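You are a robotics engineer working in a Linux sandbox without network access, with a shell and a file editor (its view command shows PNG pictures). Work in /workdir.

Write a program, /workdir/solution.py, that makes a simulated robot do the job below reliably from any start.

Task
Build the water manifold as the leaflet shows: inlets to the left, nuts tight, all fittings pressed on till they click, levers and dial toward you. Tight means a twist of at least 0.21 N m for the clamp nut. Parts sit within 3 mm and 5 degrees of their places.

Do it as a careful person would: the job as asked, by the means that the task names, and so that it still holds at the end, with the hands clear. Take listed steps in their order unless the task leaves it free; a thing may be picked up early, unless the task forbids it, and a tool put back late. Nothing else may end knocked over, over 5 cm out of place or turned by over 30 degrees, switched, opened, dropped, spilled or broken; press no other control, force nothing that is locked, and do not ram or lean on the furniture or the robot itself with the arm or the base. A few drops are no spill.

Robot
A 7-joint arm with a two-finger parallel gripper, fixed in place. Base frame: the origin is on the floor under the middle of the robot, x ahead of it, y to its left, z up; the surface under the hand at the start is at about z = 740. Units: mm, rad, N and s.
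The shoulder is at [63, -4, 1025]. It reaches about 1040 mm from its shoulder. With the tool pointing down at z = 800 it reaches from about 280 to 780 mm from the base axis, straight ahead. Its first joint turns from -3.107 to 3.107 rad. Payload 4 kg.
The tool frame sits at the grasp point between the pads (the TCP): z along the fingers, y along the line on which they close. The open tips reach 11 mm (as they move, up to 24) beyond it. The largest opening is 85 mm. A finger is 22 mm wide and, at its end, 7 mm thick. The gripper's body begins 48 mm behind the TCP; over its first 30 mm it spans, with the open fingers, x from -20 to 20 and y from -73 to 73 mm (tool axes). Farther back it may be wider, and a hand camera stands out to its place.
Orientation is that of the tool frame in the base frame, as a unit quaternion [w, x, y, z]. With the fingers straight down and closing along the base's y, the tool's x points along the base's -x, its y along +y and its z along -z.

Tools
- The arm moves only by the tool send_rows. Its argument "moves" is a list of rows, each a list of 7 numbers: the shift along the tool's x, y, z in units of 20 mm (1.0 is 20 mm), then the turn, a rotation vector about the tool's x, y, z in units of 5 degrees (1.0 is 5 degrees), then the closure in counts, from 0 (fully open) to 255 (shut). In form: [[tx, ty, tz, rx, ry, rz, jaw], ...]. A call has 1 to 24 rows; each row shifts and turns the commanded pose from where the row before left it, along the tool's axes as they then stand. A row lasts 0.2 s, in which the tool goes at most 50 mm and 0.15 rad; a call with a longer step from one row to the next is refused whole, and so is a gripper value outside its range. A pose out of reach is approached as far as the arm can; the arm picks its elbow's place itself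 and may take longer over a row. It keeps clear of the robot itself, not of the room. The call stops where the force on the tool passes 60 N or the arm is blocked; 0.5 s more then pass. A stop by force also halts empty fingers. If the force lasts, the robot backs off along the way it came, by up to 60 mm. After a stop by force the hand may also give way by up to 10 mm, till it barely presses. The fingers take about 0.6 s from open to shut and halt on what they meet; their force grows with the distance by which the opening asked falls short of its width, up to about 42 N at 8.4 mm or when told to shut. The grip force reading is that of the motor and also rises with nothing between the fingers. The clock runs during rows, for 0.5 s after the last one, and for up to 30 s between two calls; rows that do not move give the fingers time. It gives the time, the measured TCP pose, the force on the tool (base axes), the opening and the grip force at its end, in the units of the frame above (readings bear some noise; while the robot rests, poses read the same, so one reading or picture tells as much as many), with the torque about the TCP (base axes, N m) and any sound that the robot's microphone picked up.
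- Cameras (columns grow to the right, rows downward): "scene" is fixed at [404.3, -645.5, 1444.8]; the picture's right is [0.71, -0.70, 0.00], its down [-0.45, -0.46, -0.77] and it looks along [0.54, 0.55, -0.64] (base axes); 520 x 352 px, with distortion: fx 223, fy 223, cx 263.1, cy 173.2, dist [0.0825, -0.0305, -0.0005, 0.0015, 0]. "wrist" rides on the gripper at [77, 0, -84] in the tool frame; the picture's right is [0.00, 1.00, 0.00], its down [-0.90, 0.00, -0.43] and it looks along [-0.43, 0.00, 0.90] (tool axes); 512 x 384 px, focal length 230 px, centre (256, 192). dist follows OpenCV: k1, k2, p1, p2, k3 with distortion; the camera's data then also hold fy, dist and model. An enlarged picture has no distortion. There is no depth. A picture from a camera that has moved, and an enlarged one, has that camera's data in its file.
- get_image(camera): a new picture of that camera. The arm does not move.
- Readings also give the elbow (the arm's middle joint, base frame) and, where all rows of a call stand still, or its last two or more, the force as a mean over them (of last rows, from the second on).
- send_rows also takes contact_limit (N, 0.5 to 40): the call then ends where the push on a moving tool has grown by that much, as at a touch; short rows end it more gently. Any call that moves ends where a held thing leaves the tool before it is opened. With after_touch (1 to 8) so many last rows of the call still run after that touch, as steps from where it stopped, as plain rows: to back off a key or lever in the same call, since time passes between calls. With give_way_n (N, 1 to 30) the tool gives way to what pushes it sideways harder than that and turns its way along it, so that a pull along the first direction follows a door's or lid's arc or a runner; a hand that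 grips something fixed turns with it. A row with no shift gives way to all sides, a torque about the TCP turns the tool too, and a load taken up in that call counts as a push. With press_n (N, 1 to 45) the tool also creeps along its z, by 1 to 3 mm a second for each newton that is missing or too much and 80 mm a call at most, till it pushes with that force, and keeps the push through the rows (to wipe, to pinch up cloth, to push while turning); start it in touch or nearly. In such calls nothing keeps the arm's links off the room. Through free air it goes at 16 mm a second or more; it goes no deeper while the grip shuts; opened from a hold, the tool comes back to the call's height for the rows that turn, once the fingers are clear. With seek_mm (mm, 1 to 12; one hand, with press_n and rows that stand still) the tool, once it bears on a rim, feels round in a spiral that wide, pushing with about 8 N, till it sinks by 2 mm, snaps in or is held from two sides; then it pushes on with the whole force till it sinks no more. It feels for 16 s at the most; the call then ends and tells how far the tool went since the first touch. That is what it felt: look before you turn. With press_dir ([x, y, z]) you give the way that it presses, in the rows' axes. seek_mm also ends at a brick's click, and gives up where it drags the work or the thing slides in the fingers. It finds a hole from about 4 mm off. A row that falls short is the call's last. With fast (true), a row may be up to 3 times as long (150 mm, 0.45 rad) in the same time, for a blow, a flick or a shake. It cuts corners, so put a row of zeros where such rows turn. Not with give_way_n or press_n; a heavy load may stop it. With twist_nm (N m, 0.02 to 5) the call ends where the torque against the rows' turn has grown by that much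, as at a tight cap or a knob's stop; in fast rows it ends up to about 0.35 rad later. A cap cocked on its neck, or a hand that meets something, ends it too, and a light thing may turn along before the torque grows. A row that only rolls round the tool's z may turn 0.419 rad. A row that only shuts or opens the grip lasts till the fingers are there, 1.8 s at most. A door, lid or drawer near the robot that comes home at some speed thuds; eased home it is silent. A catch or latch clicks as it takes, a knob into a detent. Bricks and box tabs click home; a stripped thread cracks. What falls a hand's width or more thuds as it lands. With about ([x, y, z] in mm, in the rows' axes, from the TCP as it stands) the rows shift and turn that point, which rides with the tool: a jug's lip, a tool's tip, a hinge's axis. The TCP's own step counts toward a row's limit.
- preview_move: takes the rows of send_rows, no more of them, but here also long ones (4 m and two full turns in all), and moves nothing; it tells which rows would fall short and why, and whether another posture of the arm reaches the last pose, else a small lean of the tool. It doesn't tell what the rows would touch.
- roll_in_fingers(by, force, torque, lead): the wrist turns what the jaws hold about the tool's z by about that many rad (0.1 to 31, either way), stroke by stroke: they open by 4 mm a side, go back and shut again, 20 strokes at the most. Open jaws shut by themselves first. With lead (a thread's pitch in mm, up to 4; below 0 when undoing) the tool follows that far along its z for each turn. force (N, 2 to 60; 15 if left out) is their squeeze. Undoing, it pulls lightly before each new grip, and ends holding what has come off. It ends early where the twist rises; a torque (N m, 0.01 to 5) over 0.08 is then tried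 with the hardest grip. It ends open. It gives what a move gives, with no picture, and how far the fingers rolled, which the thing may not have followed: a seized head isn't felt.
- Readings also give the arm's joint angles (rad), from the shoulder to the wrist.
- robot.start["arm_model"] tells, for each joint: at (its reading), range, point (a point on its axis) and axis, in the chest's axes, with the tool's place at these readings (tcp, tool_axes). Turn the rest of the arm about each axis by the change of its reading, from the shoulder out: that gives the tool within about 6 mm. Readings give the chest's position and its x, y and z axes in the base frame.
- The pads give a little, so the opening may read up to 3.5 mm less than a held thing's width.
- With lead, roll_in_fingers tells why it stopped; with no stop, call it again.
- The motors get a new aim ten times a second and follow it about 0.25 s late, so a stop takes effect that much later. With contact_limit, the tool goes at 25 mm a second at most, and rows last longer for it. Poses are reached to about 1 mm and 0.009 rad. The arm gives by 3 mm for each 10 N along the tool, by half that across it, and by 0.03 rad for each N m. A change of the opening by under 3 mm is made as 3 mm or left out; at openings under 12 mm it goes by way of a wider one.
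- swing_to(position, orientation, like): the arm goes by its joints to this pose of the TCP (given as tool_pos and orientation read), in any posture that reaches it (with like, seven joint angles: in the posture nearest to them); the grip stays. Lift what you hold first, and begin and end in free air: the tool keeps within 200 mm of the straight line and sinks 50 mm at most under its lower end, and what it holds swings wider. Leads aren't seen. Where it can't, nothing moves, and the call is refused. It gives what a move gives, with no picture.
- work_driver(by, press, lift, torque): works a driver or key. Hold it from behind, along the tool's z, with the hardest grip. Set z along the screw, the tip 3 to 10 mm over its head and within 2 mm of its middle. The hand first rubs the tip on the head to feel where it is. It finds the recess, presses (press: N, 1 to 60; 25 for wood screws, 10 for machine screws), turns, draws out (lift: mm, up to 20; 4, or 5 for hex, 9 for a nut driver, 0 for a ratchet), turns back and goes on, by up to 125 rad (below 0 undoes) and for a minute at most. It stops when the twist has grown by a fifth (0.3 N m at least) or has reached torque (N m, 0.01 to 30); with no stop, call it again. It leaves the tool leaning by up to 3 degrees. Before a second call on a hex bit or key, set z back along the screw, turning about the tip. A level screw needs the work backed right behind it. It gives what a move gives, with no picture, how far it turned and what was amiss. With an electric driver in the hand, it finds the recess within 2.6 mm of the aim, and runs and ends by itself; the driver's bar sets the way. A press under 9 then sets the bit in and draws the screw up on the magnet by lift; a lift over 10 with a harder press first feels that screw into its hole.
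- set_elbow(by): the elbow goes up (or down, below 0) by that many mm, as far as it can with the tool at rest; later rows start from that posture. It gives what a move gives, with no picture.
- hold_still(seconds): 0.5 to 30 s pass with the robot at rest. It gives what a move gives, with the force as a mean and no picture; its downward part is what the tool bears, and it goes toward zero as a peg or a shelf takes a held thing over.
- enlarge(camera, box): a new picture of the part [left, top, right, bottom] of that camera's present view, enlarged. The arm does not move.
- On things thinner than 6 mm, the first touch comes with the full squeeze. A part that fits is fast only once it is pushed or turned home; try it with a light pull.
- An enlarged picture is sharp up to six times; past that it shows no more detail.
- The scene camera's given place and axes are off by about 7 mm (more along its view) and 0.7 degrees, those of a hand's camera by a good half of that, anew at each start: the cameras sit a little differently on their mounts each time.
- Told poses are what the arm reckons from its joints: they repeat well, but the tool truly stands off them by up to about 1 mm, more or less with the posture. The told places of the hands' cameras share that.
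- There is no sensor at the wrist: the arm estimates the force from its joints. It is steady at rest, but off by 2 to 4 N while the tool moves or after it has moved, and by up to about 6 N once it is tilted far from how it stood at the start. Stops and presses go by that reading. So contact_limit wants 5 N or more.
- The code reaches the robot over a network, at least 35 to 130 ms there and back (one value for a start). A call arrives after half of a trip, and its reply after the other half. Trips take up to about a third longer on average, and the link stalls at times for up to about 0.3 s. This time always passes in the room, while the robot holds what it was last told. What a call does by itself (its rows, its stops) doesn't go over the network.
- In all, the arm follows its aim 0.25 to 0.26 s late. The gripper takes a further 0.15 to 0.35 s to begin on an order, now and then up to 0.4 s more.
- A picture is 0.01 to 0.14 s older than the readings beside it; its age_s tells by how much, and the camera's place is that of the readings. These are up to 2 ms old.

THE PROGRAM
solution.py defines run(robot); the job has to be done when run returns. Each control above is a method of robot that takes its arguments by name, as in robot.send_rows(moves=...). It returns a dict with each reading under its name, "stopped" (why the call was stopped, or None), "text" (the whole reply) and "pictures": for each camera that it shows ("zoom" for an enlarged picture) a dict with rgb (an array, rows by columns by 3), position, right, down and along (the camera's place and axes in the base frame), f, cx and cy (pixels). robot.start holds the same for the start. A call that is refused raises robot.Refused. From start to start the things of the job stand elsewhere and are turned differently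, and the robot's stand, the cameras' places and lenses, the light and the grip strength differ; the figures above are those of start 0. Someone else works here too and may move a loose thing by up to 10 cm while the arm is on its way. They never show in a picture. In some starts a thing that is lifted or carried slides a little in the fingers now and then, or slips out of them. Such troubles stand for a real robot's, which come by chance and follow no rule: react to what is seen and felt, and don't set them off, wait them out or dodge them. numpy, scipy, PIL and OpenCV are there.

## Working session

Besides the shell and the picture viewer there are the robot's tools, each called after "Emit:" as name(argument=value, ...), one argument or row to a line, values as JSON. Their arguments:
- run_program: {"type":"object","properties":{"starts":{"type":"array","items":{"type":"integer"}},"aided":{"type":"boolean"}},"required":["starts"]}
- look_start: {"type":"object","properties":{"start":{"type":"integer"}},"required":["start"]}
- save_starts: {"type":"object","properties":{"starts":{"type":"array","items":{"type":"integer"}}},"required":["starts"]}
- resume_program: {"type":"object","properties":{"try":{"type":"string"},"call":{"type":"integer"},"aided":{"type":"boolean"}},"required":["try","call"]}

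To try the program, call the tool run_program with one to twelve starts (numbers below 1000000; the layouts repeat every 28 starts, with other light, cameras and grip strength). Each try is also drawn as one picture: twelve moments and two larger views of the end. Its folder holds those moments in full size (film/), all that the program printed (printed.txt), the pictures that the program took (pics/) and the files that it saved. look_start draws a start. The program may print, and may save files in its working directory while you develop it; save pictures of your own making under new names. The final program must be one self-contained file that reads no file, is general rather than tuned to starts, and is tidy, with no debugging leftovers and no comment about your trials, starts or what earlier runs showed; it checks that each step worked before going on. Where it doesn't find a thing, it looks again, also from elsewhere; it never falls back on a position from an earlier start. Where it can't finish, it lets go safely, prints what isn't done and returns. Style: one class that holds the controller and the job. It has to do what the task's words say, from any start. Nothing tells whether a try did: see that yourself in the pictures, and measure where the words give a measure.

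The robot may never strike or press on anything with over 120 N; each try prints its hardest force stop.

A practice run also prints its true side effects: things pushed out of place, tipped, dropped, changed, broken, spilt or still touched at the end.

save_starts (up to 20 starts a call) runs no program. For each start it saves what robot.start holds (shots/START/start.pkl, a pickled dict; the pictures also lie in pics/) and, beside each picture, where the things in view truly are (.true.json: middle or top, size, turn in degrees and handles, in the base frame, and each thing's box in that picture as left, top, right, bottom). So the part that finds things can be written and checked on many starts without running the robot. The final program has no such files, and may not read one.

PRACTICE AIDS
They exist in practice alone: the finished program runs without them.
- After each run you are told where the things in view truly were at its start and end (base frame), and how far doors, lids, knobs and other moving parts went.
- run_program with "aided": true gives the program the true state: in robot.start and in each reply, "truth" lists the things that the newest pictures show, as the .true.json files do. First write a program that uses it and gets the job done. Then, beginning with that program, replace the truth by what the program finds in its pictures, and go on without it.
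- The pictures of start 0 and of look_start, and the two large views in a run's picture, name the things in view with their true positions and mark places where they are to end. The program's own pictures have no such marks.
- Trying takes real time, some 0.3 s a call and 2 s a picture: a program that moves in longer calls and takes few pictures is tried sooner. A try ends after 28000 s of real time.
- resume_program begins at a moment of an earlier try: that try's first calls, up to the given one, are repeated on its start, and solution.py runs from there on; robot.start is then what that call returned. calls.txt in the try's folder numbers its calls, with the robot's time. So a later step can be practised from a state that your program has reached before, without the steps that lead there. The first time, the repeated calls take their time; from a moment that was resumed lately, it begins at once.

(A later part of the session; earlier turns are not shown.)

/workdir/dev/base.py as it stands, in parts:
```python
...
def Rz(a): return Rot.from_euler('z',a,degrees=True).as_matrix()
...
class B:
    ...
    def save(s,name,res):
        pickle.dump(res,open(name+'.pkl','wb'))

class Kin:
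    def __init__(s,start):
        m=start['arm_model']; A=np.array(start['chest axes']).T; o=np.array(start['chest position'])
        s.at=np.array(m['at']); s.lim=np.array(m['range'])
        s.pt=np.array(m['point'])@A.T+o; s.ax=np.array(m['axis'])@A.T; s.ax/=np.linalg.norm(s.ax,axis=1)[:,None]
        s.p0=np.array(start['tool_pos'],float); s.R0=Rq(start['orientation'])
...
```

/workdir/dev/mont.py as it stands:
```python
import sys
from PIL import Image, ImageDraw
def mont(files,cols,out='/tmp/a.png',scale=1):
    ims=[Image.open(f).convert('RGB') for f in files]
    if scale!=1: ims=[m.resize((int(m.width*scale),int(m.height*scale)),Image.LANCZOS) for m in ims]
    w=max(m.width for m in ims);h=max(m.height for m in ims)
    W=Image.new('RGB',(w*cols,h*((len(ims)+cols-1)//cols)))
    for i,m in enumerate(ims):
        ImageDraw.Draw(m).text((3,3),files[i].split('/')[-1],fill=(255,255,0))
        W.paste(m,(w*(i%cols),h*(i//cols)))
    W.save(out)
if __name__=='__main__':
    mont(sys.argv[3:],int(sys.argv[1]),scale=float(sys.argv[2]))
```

```bash
cd /workdir; ls runs/007_start0; head -20 runs/007_start0/printed.txt | cut -c1-190; python3 - <<'E'
import pickle,numpy as np
from PIL import Image, ImageDraw
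log=pickle.load(open('runs/007_start0/log.pkl','rb'))
Z=[i for i,l in enumerate(log) if l['pic']['f']>240]
print(len(log),Z)
for k,zz in enumerate((Z[:16],Z[16:]+[len(log)-3,len(log)-2,len(log)-1])):
    W=Image.new('RGB',(2048,384*((len(zz)+3)//4)))
    for j,i in enumerate(zz):
        m=Image.fromarray(log[i]['pic']['rgb']); ImageDraw.Draw(m).text((3,3),str(i),fill=(255,255,0)); W.paste(m,(512*(j%4),384*(j//4)))
    W.save(f'/tmp/z{k}.png')
E
ls runs/007_start0/pics | tail -12
```

```text
calls.txt
film
film.png
log.pkl
pics
printed.txt
solution.py
swing [501. 200. 931.] err [ 0.6 -0.3  0.3] [ 0.23 -0.11  0.  ] [ 0.42  0.52  0.    1.55 -0.    1.07  2.72] [-0.05  0.   -0.07 -0.    0.04  0.   -0.03] dt 1.8 None
swing [470. 169. 931.] err [0.4 0.1 0. ] [-0.16 -0.   -0.16] [0.39 0.43 0.   1.69 0.   1.01 1.18] [ 0.  0.  0. -0. -0.  0.  0.] dt 5.3 None
swing [470. 320. 940.] err [-0.1  0.1  0.2] [-0.09 -0.1  -0.22] [0.92 1.07 0.   0.71 0.49 1.98 0.7 ] [ 0.   -0.    0.    0.   -0.01 -0.   -0.  ] dt 3.8 None
swing [439. 200. 931.] err [-0.2 -0.3  0.2] [0.   0.   0.23] [ 0.48  0.4   0.    1.74  0.    1.   -0.48] [ 0.02 -0.    0.02  0.   -0.01 -0.    0.01] dt 4.3 None
swing [470. 231. 931.] err [ 0.2 -0.2  0. ] [-0.   -0.16  0.16] [ 0.51  0.49  0.    1.6  -0.    1.05 -2.08] [ 0.02  0.    0.03 -0.   -0.01  0.    0.01] dt 5.5 None
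swing [ 459.   53. 1029.] err [-0.1  0.2  0.1] [ 0.    0.   -0.23] [ 0.13  0.25  0.    1.63  0.    1.27 -0.13] [-0. -0. -0. -0. -0. -0. -0.] dt 6.6 None
swing [439. -95. 931.] err [-0.4 -0.8 -0.4] [-0.11  0.11 -0.23] [-0.25  0.33  0.    1.86  0.    0.95  0.25] [ 0.02 -0.    0.03  0.   -0.01  0.    0.01] dt 2.3 None
swing [ 470. -126.  931.] err [-0.5  0.  -0.2] [0.   0.16 0.16] [-0.3   0.4   0.    1.74  0.    1.    1.87] [-0.03  0.   -0.04 -0.    0.02 -0.   -0.02] dt 5.7 None
swing [470. -64. 931.] err [-0.2  0.3 -0.1] [-0.24 -0.08  0.32] [-0.16  0.37  0.    1.79 -0.    0.98 -1.41] [ 0.01 -0.    0.    0.   -0.   -0.01  0.  ] dt 10.4 None
swing [ 470. -215.  940.] err [-0.3 -0.4 -0.4] [0.11 0.12 0.04] [-0.82  0.85  0.    1.19 -0.51  1.71 -0.66] [-0.  0. -0. -0.  0.  0. -0.] dt 3.2 None
swing [ 577. -176.  916.] err [ 0.   0.3 -0.4] [0.08 0.24 0.  ] [-0.33  0.67  0.    1.33 -0.    1.14 -1.24] [-0.01  0.   -0.01 -0.    0.    0.    0.  ] dt 2.8 None
swing [ 590. -330.  881.] err [-0.3 -0.6 -0.3] [0.   0.16 0.  ] [-0.56  0.89  0.    1.01 -0.    1.25 -1.01] [ 0.01  0.    0.02 -0.   -0.02  0.    0.01] dt 1.9 None
no ik [ 540.         -481.30807766  893.06855869]
swing [590. -29. 960.] err [-0.2  0.5  0.6] [-0.16  0.    0.  ] [-0.06  0.59  0.    1.32 -0.    1.23 -1.51] [ 0.01 -0.    0.01  0.   -0.01 -0.    0.  ] dt 2.5 None
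swing [590. 149. 960.] err [-0.2 -0.3  0.2] [0.   0.   0.08] [0.27 0.64 0.   1.23 0.   1.27 1.3 ] [-0.01 -0.   -0.03 -0.    0.02  0.   -0.01] dt 9.1 None
swing [527. 201. 930.] err [-0.4  0.4  0.2] [-0.04  0.03  0.03] [0.62 0.39 0.   1.94 0.74 0.56 1.75] [-0.02  0.   -0.03 -0.    0.01  0.01 -0.01] dt 3.1 None
swing [453. 400. 883.] err [-0.2 -0.2 -0.3] [ 0.16 -0.16  0.16] [0.79 0.73 0.   1.32 0.   1.09 0.78] [-0.02 -0.   -0.04  0.01  0.03 -0.01 -0.02] dt 3.8 None
swing [321. 242. 885.] err [ 0.1  0.2 -0.1] [0.   0.   0.16] [0.74 0.34 0.   2.04 0.   0.76 0.83] [-0.01  0.   -0.01 -0.    0.    0.   -0.  ] dt 2.8 None
swing [321. 331. 887.] err [ 0.2  0.5 -0.6] [-0.23 -0.    0.07] [1.09 0.82 0.   1.33 0.27 1.55 0.4 ] [-0.  0.  0. -0. -0.  0.  0.] dt 3.3 None
swing [450   0 900] err [0.6 0.2 0.1] [ 0.    0.   -0.03] [-0.    0.37  0.    1.92 -0.    0.85 -0.78] [-0.  0. -0.  0.  0. -0. -0.] dt 4.3 None
46 [1, 3, 5, 7, 9, 11, 12, 14, 15, 16, 18, 19, 21, 22, 24, 25, 27, 29, 30, 32, 34, 36, 38, 40, 42]
092_zoom.json
092_zoom.png
094_zoom.json
094_zoom.png
097_zoom.json
097_zoom.png
120_wrist.json
120_wrist.png
124_wrist.json
124_wrist.png
128_wrist.json
128_wrist.png
```

View /tmp/z0.png

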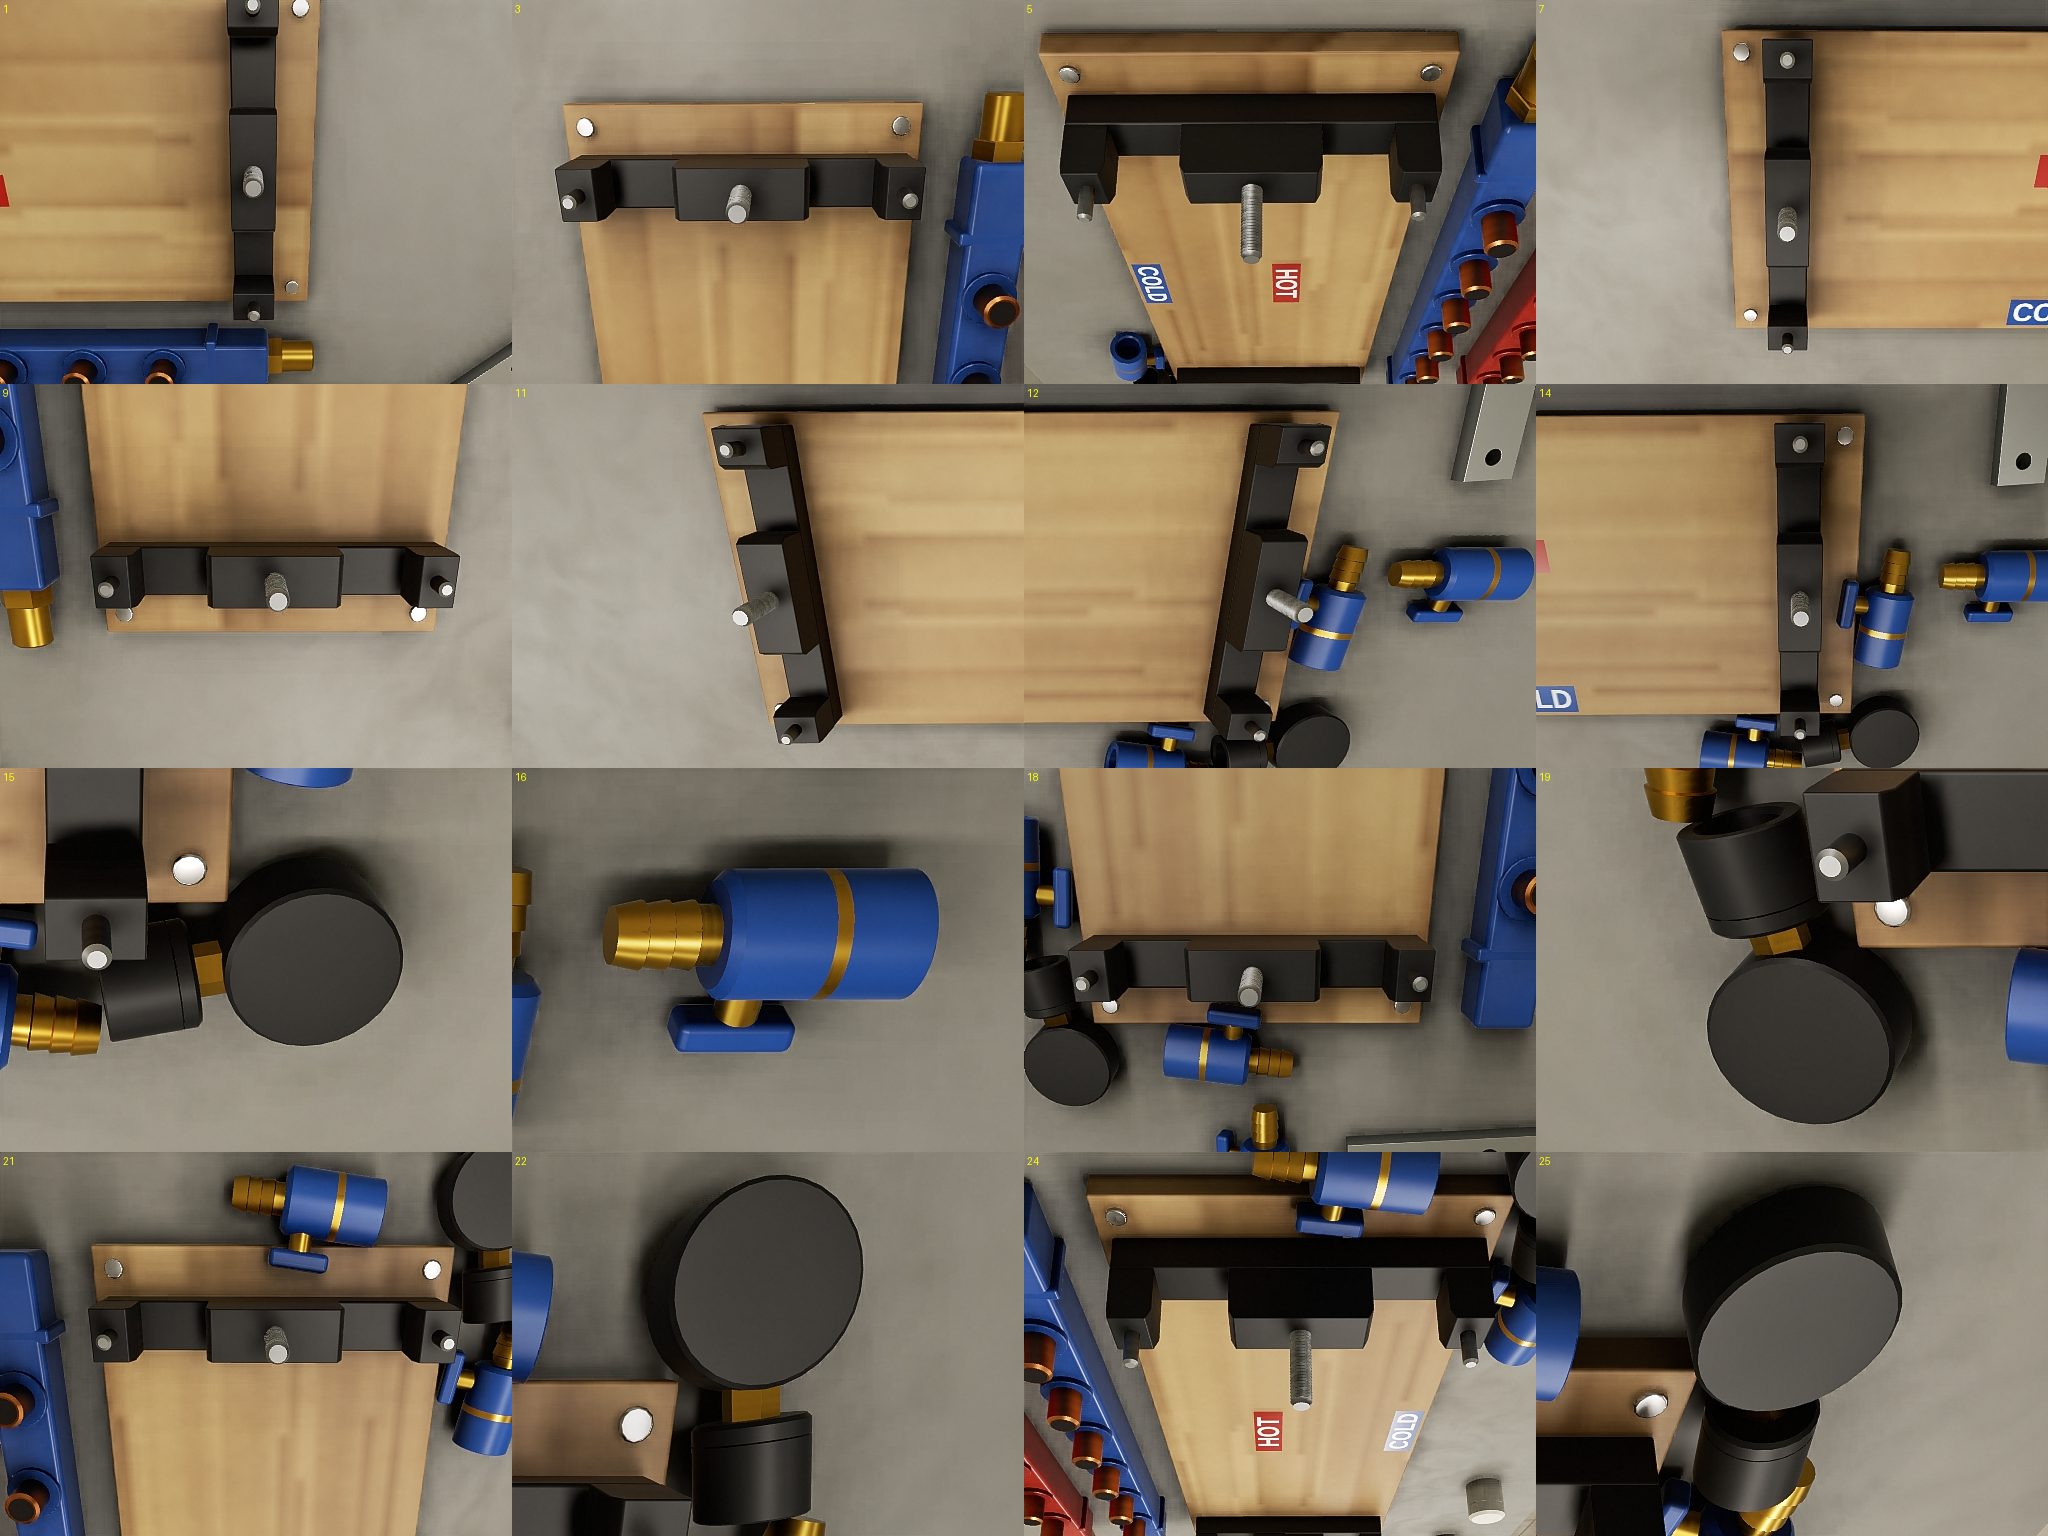

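View /tmp/z1.png

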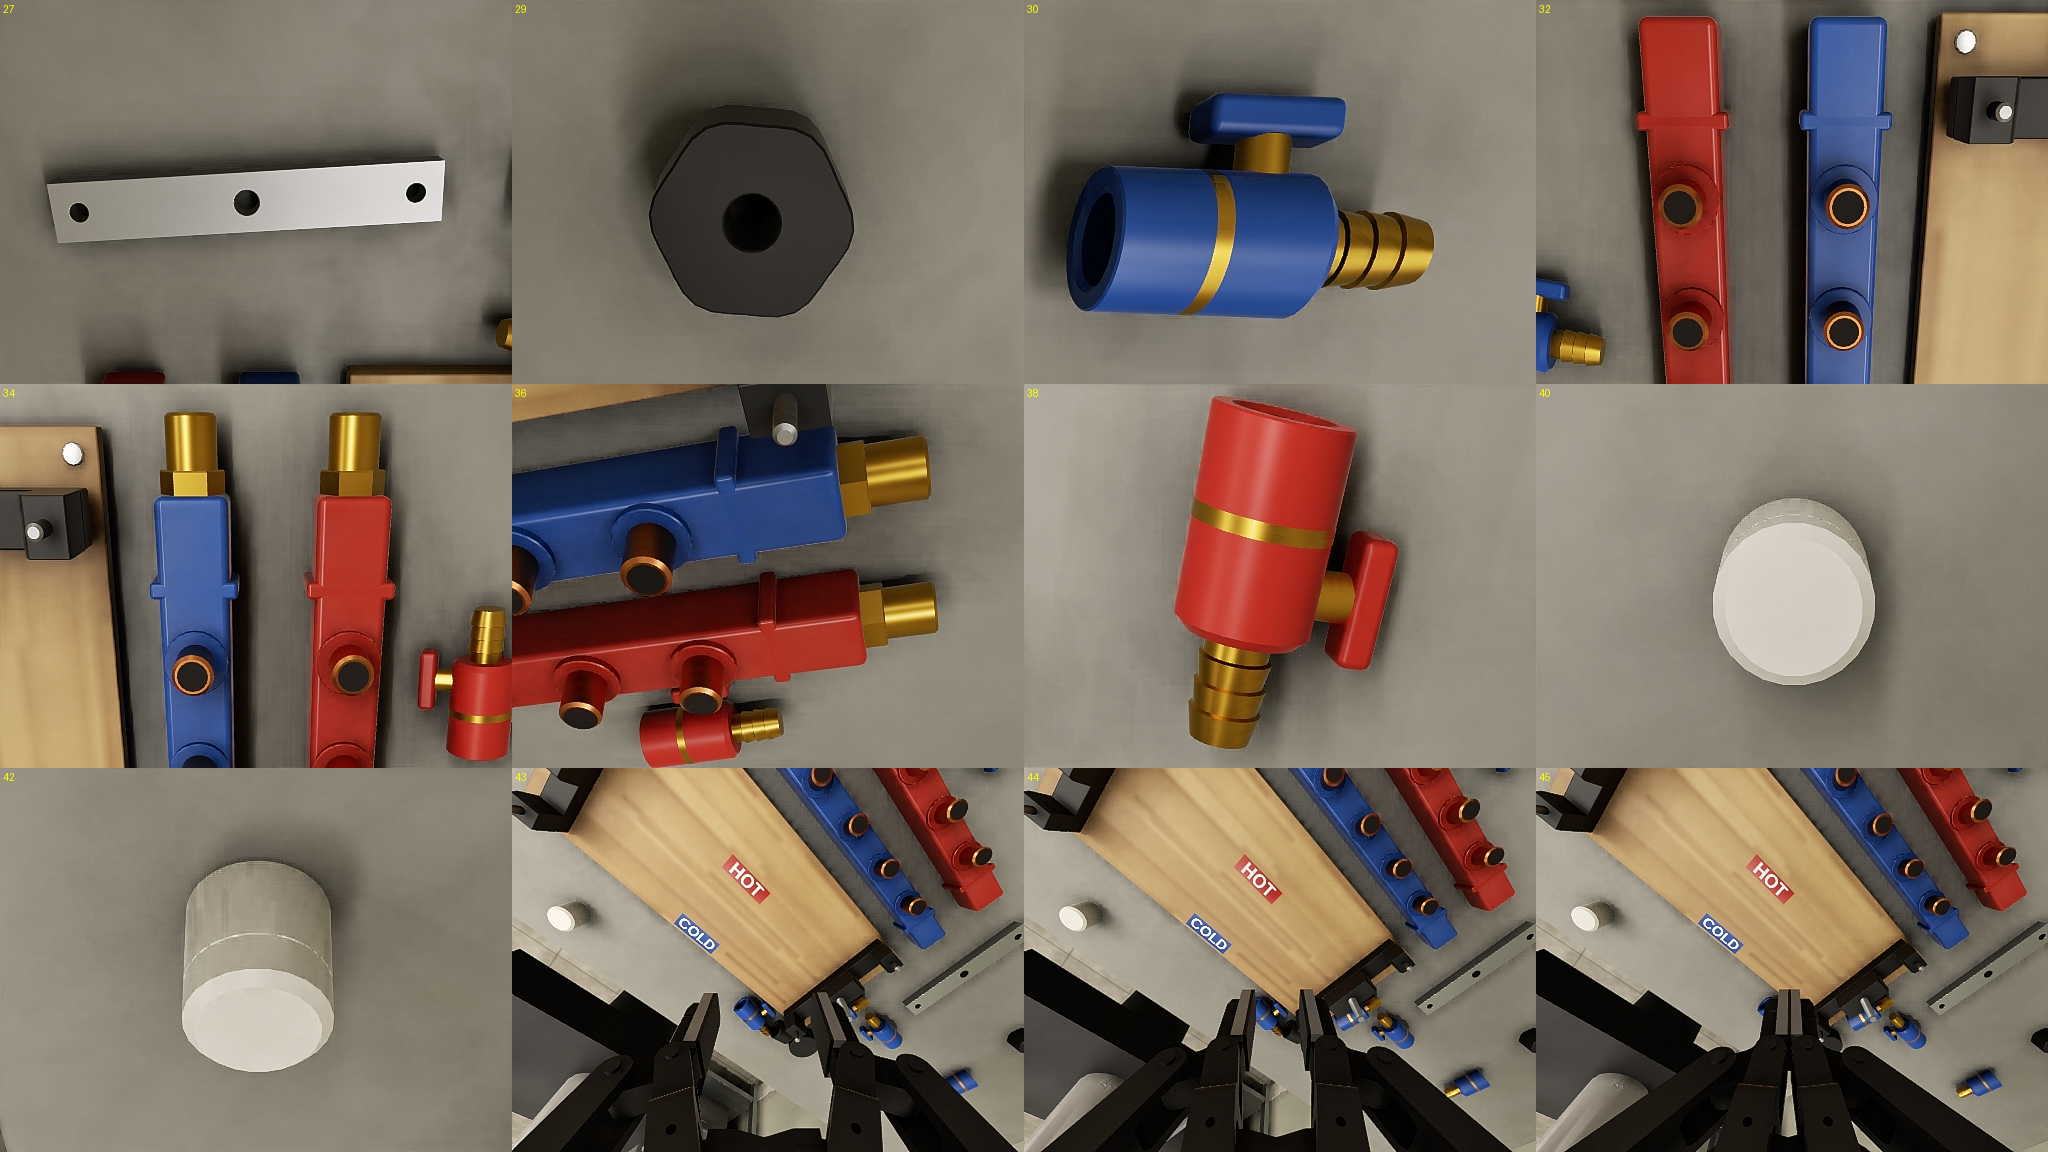

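```bash
cd /workdir; python3 dev/mont.py 2 1.5 runs/007_start0/pics/094_zoom.png runs/007_start0/pics/097_zoom.png
```

```text
(no output)
```

View /tmp/a.png

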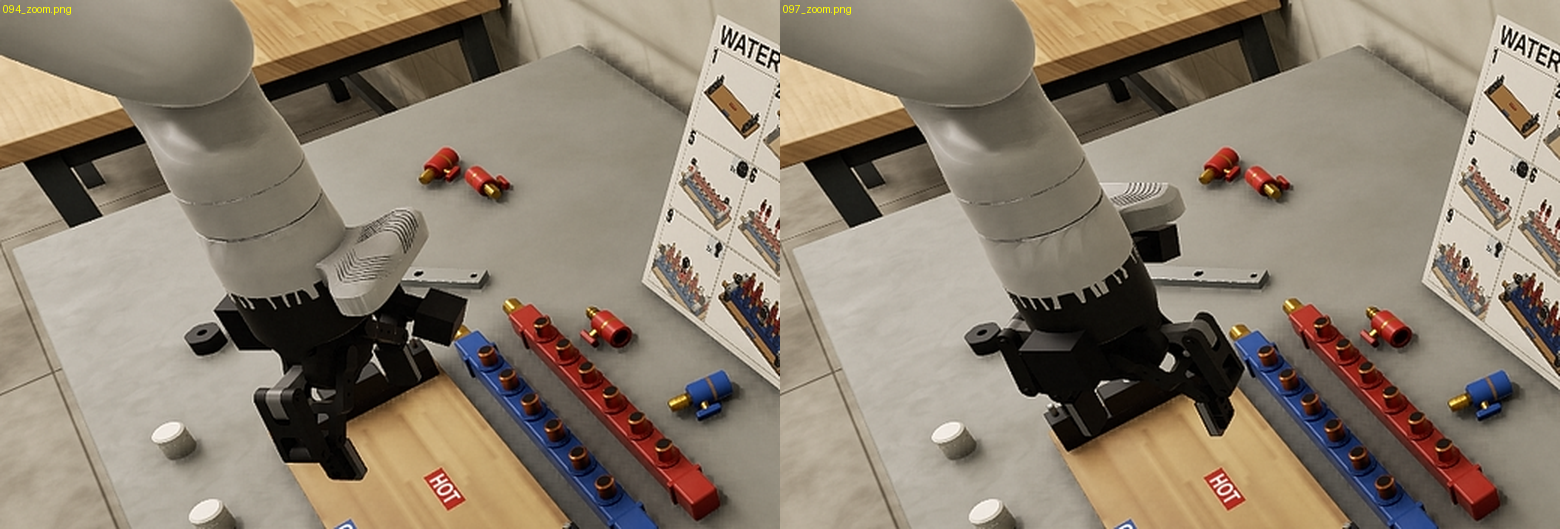

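```bash
cd /workdir; cat > dev/tri.py <<'E'
import pickle,numpy as np,sys
sys.path.insert(0,'dev')
from base import *
from scipy.optimize import least_squares
log=pickle.load(open('runs/007_start0/log.pkl','rb'))
obs={1:dict(stud=(253,187),pf=(252,6),pb=(254,316),sf=(301,7),sb=(292,287),cb=(307,300)),
3:dict(stud=(225,213),pf=(56,203),pb=(399,201),sf=(73,127),sb=(389,126),cf=(52,103),cb=(411,101),m1=(167,220),m2=(295,220),o1=(44,220),o2=(413,218),s1=(108,207),s2=(362,207)),
5:dict(stud=(228,257),pf=(61,217),pb=(395,215),sf=(46,74),sb=(407,72),cf=(15,52),cb=(436,50),m1=(162,202),m2=(294,201),o1=(43,199),o2=(412,197),s1=(94,154),s2=(366,153)),
7:dict(stud=(251,233),pb=(251,60),pf=(251,349),sb=(205,52),sf=(214,315),cb=(186,30),cf=(200,327)),
9:dict(stud=(279,217),pb=(105,207),pf=(447,206),sb=(124,230),sf=(418,229),cb=(107,247),cf=(434,246)),
12:dict(rs=(281,231),rb=(293,65),rf=(235,352)),
14:dict(rs=(265,235),rb=(264,60),rf=(264,344)),
18:dict(rs=(225,228),rb=(396,216),rf=(58,217)),
21:dict(rs=(278,201),rb=(104,191),rf=(448,192)),
24:dict(rs=(278,252),rb=(106,211),rf=(446,209)),
11:dict(stud=(228,234),pb=(213,66),pf=(273,355)),
}
names=sorted({k for o in obs.values() for k in o})
def cam(i,m):
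    l=log[i];c=l['pic'];C=np.array([c['right'],c['down'],c['along']]).T
    return c['position']+C@m[:3],C@Rot.from_rotvec(m[3:]/300).as_matrix(),c
def res(x):
    r=[]
    for i,o in obs.items():
        p,C,c=cam(i,x[:6])
        for k,uv in o.items():
            j=names.index(k);d=C.T@(x[6+3*j:9+3*j]-p)
            r+=[c['cx']+c['f']*d[0]/d[2]-uv[0],c['cy']+c['f']*d[1]/d[2]-uv[1]]
    return np.array(r)
x=np.r_[np.zeros(6),np.concatenate([[470,-90 if k[0]=='r' else 200,780.] for k in names])]
s=least_squares(res,x,loss='soft_l1');print(np.round(s.x[:6],2),np.std(s.fun),np.abs(s.fun).max())
for j,k in enumerate(names):print(k,np.round(s.x[6+3*j:9+3*j],1))
E
python3 dev/tri.py
```

```text
[ 0.45 -2.38 -1.65 -0.85  1.74  1.4 ] 0.8279543959761589 5.9854056445683455
cb [536.  230.6 748.9]
cf [386.9 230.3 748.6]
m1 [436.2 190.9 784.9]
m2 [486.6 190.6 784.7]
o1 [388.9 190.7 783.2]
o2 [532.8 190.9 783.4]
pb [523.2 200.8 797.8]
pf [399.5 200.6 797.8]
rb [523.1 -99.3 797.7]
rf [399.3 -99.6 797.1]
rs [461.1 -99.6 814.8]
s1 [408.2 190.9 762.5]
s2 [516.1 190.5 762.6]
sb [527.2 221.8 750.8]
sf [395.3 221.7 750.6]
stud [461.  200.7 814.6]
```

```bash
cd /workdir; cat > dev/geo.py <<'E'
from types import SimpleNamespace as Record

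import cv2
import numpy as np
from scipy.spatial.transform import Rotation

# ---------------------------------------------------------------- poses (4 x 4, mm and degrees)

X, Y, Z = np.eye(3)


def shift(x=0.0, y=0.0, z=0.0):
    pose = np.eye(4)
    pose[:3, 3] = x, y, z
    return pose


def turn(axis, degrees):
    pose = np.eye(4)
    pose[:3, :3] = cv2.Rodrigues(np.radians(degrees) * np.asarray(axis, float))[0]
    return pose


def twist(six):
    """A small pose from a shift and a rotation vector in degrees."""
    return shift(*six[:3]) @ turn(six[3:], 1.0)


def untwist(pose):
    return np.r_[pose[:3, 3], Rotation.from_matrix(pose[:3, :3]).as_rotvec(degrees=True)]


def inverse(pose):
    back = np.eye(4)
    back[:3, :3] = pose[:3, :3].T
    back[:3, 3] = -pose[:3, 3] @ pose[:3, :3]
    return back


def apply(pose, points):
    return np.asarray(points, float) @ pose[:3, :3].T + pose[:3, 3]


def unit(vectors):
    return vectors / np.maximum(np.linalg.norm(vectors, axis=-1, keepdims=True), 1e-9)


def heading(vector):
    return np.degrees(np.arctan2(vector[1], vector[0]))


def wrap(degrees, period=360.0):
    return (degrees + period / 2) % period - period / 2


# ---------------------------------------------------------------- shapes made of convex solids

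# Paint: (log brightness, red-green, blue-yellow) against the table.
PAINTS = dict(none=(0, 0, 0), red=(-0.2, 0.5, -0.25), blue=(-0.2, -0.15, 0.4), brass=(-0.1, 0.13, -0.33),
              copper=(0, 0.3, -0.25), wood=(0.1, 0.07, -0.13), black=(-1.2, 0, 0), white=(0.5, 0, 0), steel=(0, 0, 0))
PAINT = {name: index for index, name in enumerate(PAINTS)}
TONES = np.array(list(PAINTS.values()))


def prism(paint, section, low, high, taper=1.0, at=None):
    """A convex section drawn along z from low to high, its top scaled by taper."""
    section = np.asarray(section, float)
    ends = [np.c_[section * scale, np.full(len(section), z)] for scale, z in ((1.0, low), (taper, high))]
    corners = np.vstack(ends)
    return PAINT[paint], corners if at is None else apply(at, corners)


def rod(paint, radius, low, high, taper=1.0, at=None, sides=24):
    angles = np.arange(sides) * 2 * np.pi / sides
    return prism(paint, radius * np.c_[np.cos(angles), np.sin(angles)], low, high, taper, at)


def block(paint, xs, ys, zs, at=None):
    (x0, x1), (y0, y1) = sorted(xs), sorted(ys)
    return prism(paint, [(x0, y0), (x1, y0), (x1, y1), (x0, y1)], *zs, at=at)


def shape(solids):
    """Collects the faces and edges of solids for drawing, ray casting and distances."""
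    planes, first, ends, faces, owner = [], [], [], [], []
    for index, (_, corners) in enumerate(solids):
        n, base = len(corners) // 2, len(planes)
        low, high = corners[:n], corners[n:]
        up = np.cross(low[1] - low[0], low[2] - low[1])
        normals = unit(np.vstack([np.cross(np.roll(low, -1, 0) - low, high - low), up, up]))
        anchors = np.vstack([low, low[0], high[0]])
        normals *= np.sign(np.sum(normals * (anchors - corners.mean(0)), 1))[:, None]
        first.append(base)
        planes.extend(np.c_[normals, -np.sum(normals * anchors, 1)])
        for i in range(n):
            j = (i + 1) % n
            ends += [(low[i], low[j]), (high[i], high[j]), (low[j], high[j])]
            faces += [(base + i, base + n), (base + i, base + n + 1), (base + i, base + j)]
            owner += [index] * 3
    planes, faces = np.array(planes), np.array(faces)
    sharp = np.sum(planes[faces[:, 0], :3] * planes[faces[:, 1], :3], 1) < 0.75
    corners = np.vstack([c for _, c in solids])
    middle = (corners.min(0) + corners.max(0)) / 2
    return Record(solids=solids, paints=np.array([p for p, _ in solids]), planes=planes, first=np.array(first),
                  ends=np.array(ends), faces=faces, owner=np.array(owner), sharp=sharp, corners=corners,
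                  middle=middle, radius=np.linalg.norm(corners - middle, axis=1).max())


def cast(form, eye, rays):
    """The solid that each ray meets first (-1: none), and how many ray lengths away."""
    slope = rays @ form.planes[:, :3].T
    slope[np.abs(slope) < 1e-9] = 1e-9
    cross = -(form.planes[:, :3] @ eye + form.planes[:, 3]) / slope
    enter = np.maximum.reduceat(np.where(slope < 0, cross, -np.inf), form.first, axis=1)
    leave = np.minimum.reduceat(np.where(slope > 0, cross, np.inf), form.first, axis=1)
    enter[(enter > leave) | (enter < 0)] = np.inf
    depth = enter.min(1)
    return np.where(np.isfinite(depth), enter.argmin(1), -1), depth


def distance(form, points):
    """A lower bound of each point's distance from a shape, below 0 inside it."""
    heights = points @ form.planes[:, :3].T + form.planes[:, 3]
    return np.maximum.reduceat(heights, form.first, axis=1).min(1)


# ---------------------------------------------------------------- pictures

def project(view, points):
    """Pixels of points that are given in the camera's frame."""
    return view.f * points[..., :2] / np.maximum(points[..., 2:], 1.0) + view.centre


def rays_of(view, pixels):
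    return np.concatenate([(pixels - view.centre) / view.f, np.ones(pixels.shape[:-1] + (1,))], -1)


def sample(image, pixels):
    pixels = pixels.astype(np.float32)
    return cv2.remap(image, pixels[..., 0], pixels[..., 1], cv2.INTER_LINEAR, borderMode=cv2.BORDER_REPLICATE)


def tones_of(rgb, grey):
    """Brightness and two colour differences, with the table's grey as zero."""
    r, g, b = np.moveaxis(cv2.GaussianBlur(rgb.astype(np.float32), (0, 0), 0.7) / grey.astype(np.float32), -1, 0)
    total = r + g + b + 0.3
    return np.dstack([np.log(total / 3.3), (r - g) / total, (b - (r + g) / 2) / total])


def outline(form, seen_at, view, hiders=(), most=450):
    """Points on a shape's visible edges, with their normals in the picture and the paints on both sides."""
    back = inverse(seen_at)
    eye = back[:3, 3]
    facing = (form.planes[:, :3] @ eye + form.planes[:, 3] > 0)[form.faces]
    edges = np.flatnonzero((facing[:, 0] != facing[:, 1]) | (facing.all(1) & form.sharp))
    ends = project(view, apply(seen_at, form.ends[edges]))
    lengths = np.minimum(np.linalg.norm(ends[:, 1] - ends[:, 0], axis=1), 2000.0) + 1e-6
    marks = np.arange(0.5, lengths.sum(), max(2.0, lengths.sum() / (4 * most)))
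    which = np.searchsorted(np.cumsum(lengths), marks)
    share = 1 - (np.cumsum(lengths)[which] - marks) / lengths[which]
    edge = edges[which]
    points = form.ends[edge, 0] + share[:, None] * (form.ends[edge, 1] - form.ends[edge, 0])
    local = apply(seen_at, points)
    pixels = project(view, local)
    normals = unit(ends[which, 1] - ends[which, 0])[:, ::-1] * (1, -1)
    keep = np.flatnonzero((local[:, 2] > 20) & np.all((pixels > 3) & (pixels < view.size - 4), 1))
    keep = keep[::len(keep) // (2 * most) + 1]
    for other, other_at in ((form, seen_at), *hiders):
        other_back = inverse(other_at)
        slack = 1 - 0.7 / local[keep, 2] if other is form else 1 - 3.0 / local[keep, 2]
        keep = keep[cast(other, other_back[:3, 3], local[keep] @ other_back[:3, :3].T)[1] > slack]
    sides = [cast(form, eye, rays_of(view, pixels[keep] + s * normals[keep]) @ back[:3, :3].T)[0] for s in (-1.2, 1.2)]
    paints = np.where(np.array(sides) < 0, PAINT["none"], form.paints[np.array(sides)]).T
    crease = facing[edge[keep]].all(1) & (sides[0] == sides[1]) & (sides[0] == form.owner[edge[keep]])
    useful = (paints[:, 0] != paints[:, 1]) | (crease & ~TONES[paints[:, 0], 1:].any(1))
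    keep = keep[useful]
    return Record(points=points[keep], pixels=pixels[keep], normals=normals[keep], paints=paints[useful],
                  scale=view.f / local[keep, 2], crease=crease[useful], edge=edge[keep], share=share[keep])


def find_edges(line, view, reach):
    """Looks across each outline point, up to reach mm, for the step that its two paints should make."""
    span = np.maximum(reach * line.scale, 2.5)
    steps = np.arange(-np.ceil(span.max()) - 2, np.ceil(span.max()) + 2.1, 0.5)
    across = line.pixels[:, None] + steps[:, None] * line.normals[:, None]
    along = line.normals[:, None, ::-1] * (1, -1)
    profile = sum(sample(view.tones, across + k * along) for k in (-1.2, 0, 1.2)) / 3
    slope, steps = profile[:, 4:] - profile[:, :-4], steps[2:-2]
    step = TONES[line.paints[:, 1]] - TONES[line.paints[:, 0]]
    coloured = np.linalg.norm(step[:, 1:], axis=1) > 0.1
    dark = (line.paints == PAINT["black"]).sum(1) == 1
    step[:, 0] *= np.where(coloured & ~dark, 0.0, 0.3)
    strength = np.einsum("nsc,nc->ns", slope * (0.3, 1, 1), unit(step))
    plain = ~coloured & ~dark
    strength[plain] = np.linalg.norm(slope[plain] * (0.4, 1, 1), axis=2)
    rated = np.sqrt(np.maximum(strength, 0)) * np.exp(-0.35 * (steps / span[:, None]) ** 2)
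    peak = (strength[:, 1:-1] >= strength[:, :-2]) & (strength[:, 1:-1] >= strength[:, 2:])
    rated = np.where(peak & (np.abs(steps[1:-1]) <= span[:, None]), rated[:, 1:-1], 0)
    rows, best = np.arange(len(rated)), rated.argmax(1) + 1
    before, top, after = (strength[rows, best + k] for k in (-1, 0, 1))
    offset = steps[best] + 0.25 * np.clip((after - before) / np.maximum(2 * top - before - after, 1e-6), -1, 1)
    weight = np.clip((top - 0.012) / 0.04, 0, 1) * (rated.max(1) > 0) * np.where(line.crease, 0.5, 1)
    return offset, weight


def align(sights, values, spread, reaches=(5, 3, 1.5, 1)):
    """Adjusts values till shapes' edges lie on the pictures' edges.

    Each sight is (shape, view, function from the values to the shape's pose in the camera, hiders).
    Gives the values and the share of the outline that was found.
    """
    values, prior, found = np.array(values, float), np.array(values, float), 0.0
    stiffness = np.diag(1.0 / np.asarray(spread, float) ** 2)
    for reach in reaches:
        slopes, misses, weights, scales, worth = [], [], [], [], []
        for form, view, placed, hiders in sights:
            line = outline(form, placed(values), view, hiders)
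            if len(line.points) < 5:
                continue
            offset, weight = find_edges(line, view, reach)
            moved = [project(view, apply(placed(values + 0.01 * d), line.points)) for d in np.eye(len(values))]
            slopes.append(np.sum((np.array(moved) - line.pixels) * line.normals, 2).T / 0.01)
            misses.append(offset)
            weights.append(weight)
            scales.append(line.scale)
            worth.append(np.where(line.crease, 0.3, 1))
        if not slopes:
            return values, 0.0
        slope, miss, weight, scale, worth = map(np.concatenate, (slopes, misses, weights, scales, worth))
        change = np.zeros(len(values))
        for width in np.geomspace(reach, 0.3 * reach, 6):
            trust = 0.1 * weight / (1 + ((miss - slope @ change) / np.maximum(width * scale, 0.7)) ** 2) ** 2
            change = np.linalg.solve(slope.T * trust @ slope + stiffness,
                                     slope.T @ (trust * miss) + stiffness @ (prior - values))
        values = values + change
        near = np.abs(miss - slope @ change) < np.maximum(0.7 * scale, 1.0)
        found = float(np.average(near & (weight > 0.1), weights=worth))
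    return values, found
E
cat > dev/dims.py <<'E'
import pickle,sys
sys.path.insert(0,'dev')
from geo import *
from base import Rq
def cam_of(pic):
    T=np.eye(4);U,_,V=np.linalg.svd(np.array([pic['right'],pic['down'],pic['along']]).T);T[:3,:3]=U@V;T[:3,3]=pic['position'];return T
def view_of(pic,grey):
    return Record(rgb=pic['rgb'],tones=tones_of(pic['rgb'],grey),f=pic['f'],centre=np.array([pic['cx'],pic['cy']])-0.5,size=np.array(pic['rgb'].shape[1::-1]),told=cam_of(pic))
def draw(view,lines,k=1):
    im=cv2.resize(view.rgb,None,fx=k,fy=k,interpolation=cv2.INTER_CUBIC)
    for l in lines:
        for p,c in zip(l.pixels,l.crease): cv2.circle(im,tuple(np.round(((p+.5)*k-.5)*16).astype(int)),10,(0,255,255) if c else (0,255,0),-1,shift=4)
    return im
def sheet(ims,cols,out='/tmp/a.png'):
    h=max(i.shape[0] for i in ims);w=max(i.shape[1] for i in ims)
    W=np.zeros((h*((len(ims)+cols-1)//cols),w*cols,3),np.uint8)
    for j,i in enumerate(ims): W[h*(j//cols):h*(j//cols)+i.shape[0],w*(j%cols):w*(j%cols)+i.shape[1]]=i
    cv2.imwrite(out,W[...,::-1])
def fitdims(P,sights,free,reaches=(3,2,1.5,1,.7,.7)):
    """P dict; sights list of (build(P)->solids, view, placed(P))"""
    P=dict(P)
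    for reach in reaches:
        J=[];M=[];W=[];S=[];cache={}
        def get(b,k):
            if (b,k) not in cache: cache[b,k]=shape(b(P if k is None else {**P,k:P[k]+.01}))
            return cache[b,k]
        for build,view,placed in sights:
            f=get(build,None);l=outline(f,placed(P),view)
            if len(l.points)<5: continue
            o,w=find_edges(l,view,reach);j=[]
            for k in free:
                g=get(build,k);pts=g.ends[l.edge,0]+l.share[:,None]*(g.ends[l.edge,1]-g.ends[l.edge,0])
                j.append(np.sum((project(view,apply(placed({**P,k:P[k]+.01}),pts))-l.pixels)*l.normals,1)/.01)
            J.append(np.array(j).T);M.append(o);W.append(w);S.append(l.scale)
        J,M,W,S=map(np.concatenate,(J,M,W,S));d=np.zeros(len(free))
        for wd in np.geomspace(reach,.4*reach,6):
            t=W/(1+((M-J@d)/np.maximum(wd*S,.7))**2)**2
            d=np.linalg.solve(J.T*t@J+np.eye(len(free))*2,J.T@(t*M))
        for k,v in zip(free,d):P[k]+=v
    r=(M-J@d)/S
    print('med',np.median(np.abs(r[W>.3])),{k:round(float(P[k]),2) for k in free})
    return P
E
cat > dev/d1.py <<'E'
from dims import *
log=pickle.load(open('runs/007_start0/log.pkl','rb'))
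grey=np.array([150,146,132.])
V=[view_of(l['pic'],grey) for l in log]
def board(P):
    s=[block('wood',(-P['bx'],P['bx']),(-P['by'],P['by']),(0,P['bz']))]
    for side in (1,-1):
        at=shift(0,side*P['br'],0);w=(-P['w'],P['w'])
        s+=[block('black',(-P['l'],P['l']),w,(P['bz'],P['fl']),at),block('black',(-P['m'],P['m']),w,(P['fl'],P['ms']),at),
            prism('black',[(-P['m'],P['ms']),(P['m'],P['ms']),(P['mt'],P['h']),(-P['mt'],P['h'])],*w,at=at@turn(X,90)),
            rod('steel',P['sr'],P['h'],P['st']-1,at=at),rod('steel',P['sr'],P['st']-1,P['st'],.75,at=at)]
        for e in (1,-1):
            s+=[prism('black',[(e*P['o'],P['fl']),(e*P['l'],P['fl']),(e*P['l'],P['h2']),(e*P['ot'],P['h2']),(e*P['o'],P['os'])],*w,at=at@turn(X,90)),
                rod('steel',P['pr'],P['h2'],P['pt']-1,at=at@shift(e*P['px'])),rod('steel',P['pr'],P['pt']-1,P['pt'],.7,at=at@shift(e*P['px'])),
                rod('steel',P['scr'],P['bz'],P['bz']+.8,at=shift(e*P['sx'],side*P['sy']))]
    return s
P=dict(bx=75,by=180,bz=10,br=150,w=10,l=72,fl=22,m=27,ms=41,mt=25,h=45,h2=45,sr=4,st=75,o=54,ot=56,os=41,pr=3,pt=58,px=62,scr=4,sx=66,sy=171,
  x=461.2,y=50.5,z=740,a=0,m0=.45,m1=-2.38,m2=-1.65,m3=-.16,m4=.33,m5=.27)
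def cam(v,P): return inverse(v.told@twist([P['m%d'%i] for i in range(6)]))
if __name__=='__main__':
    I=[1,3,5,7,9,11,12,14,18,21,24,32,34,15,19,22]
    S=[(board,V[i],lambda P,v=V[i]:cam(v,P)@shift(P['x'],P['y'],P['z'])@turn(Z,P['a'])) for i in I]
    P=fitdims(P,S,list(P))
    pickle.dump(P,open('/tmp/P.pkl','wb'))
    sheet([draw(v,[outline(shape(b(P)),pl(P),v)],2) for b,v,pl in [S[k] for k in (1,2,6,10)]],2)
E
time python3 dev/d1.py
```

```text
med 0.17779083317328892 {'bx': 75.26, 'by': 180.03, 'bz': 10.16, 'br': 150.09, 'w': 9.93, 'l': 69.58, 'fl': 23.14, 'm': 25.9, 'ms': 42.84, 'mt': 24.07, 'h': 45.46, 'h2': 45.62, 'sr': 3.87, 'st': 75.23, 'o': 54.09, 'ot': 55.93, 'os': 41.4, 'pr': 2.74, 'pt': 58.78, 'px': 62.02, 'scr': 3.59, 'sx': 66.13, 'sy': 171.11, 'x': 461.31, 'y': 50.51, 'z': 740.38, 'a': -0.01, 'm0': 0.55, 'm1': -2.67, 'm2': -2.74, 'm3': -0.29, 'm4': 0.29, 'm5': 0.32}
real	0m2.253s
user	0m3.614s
sys	0m0.339s
```

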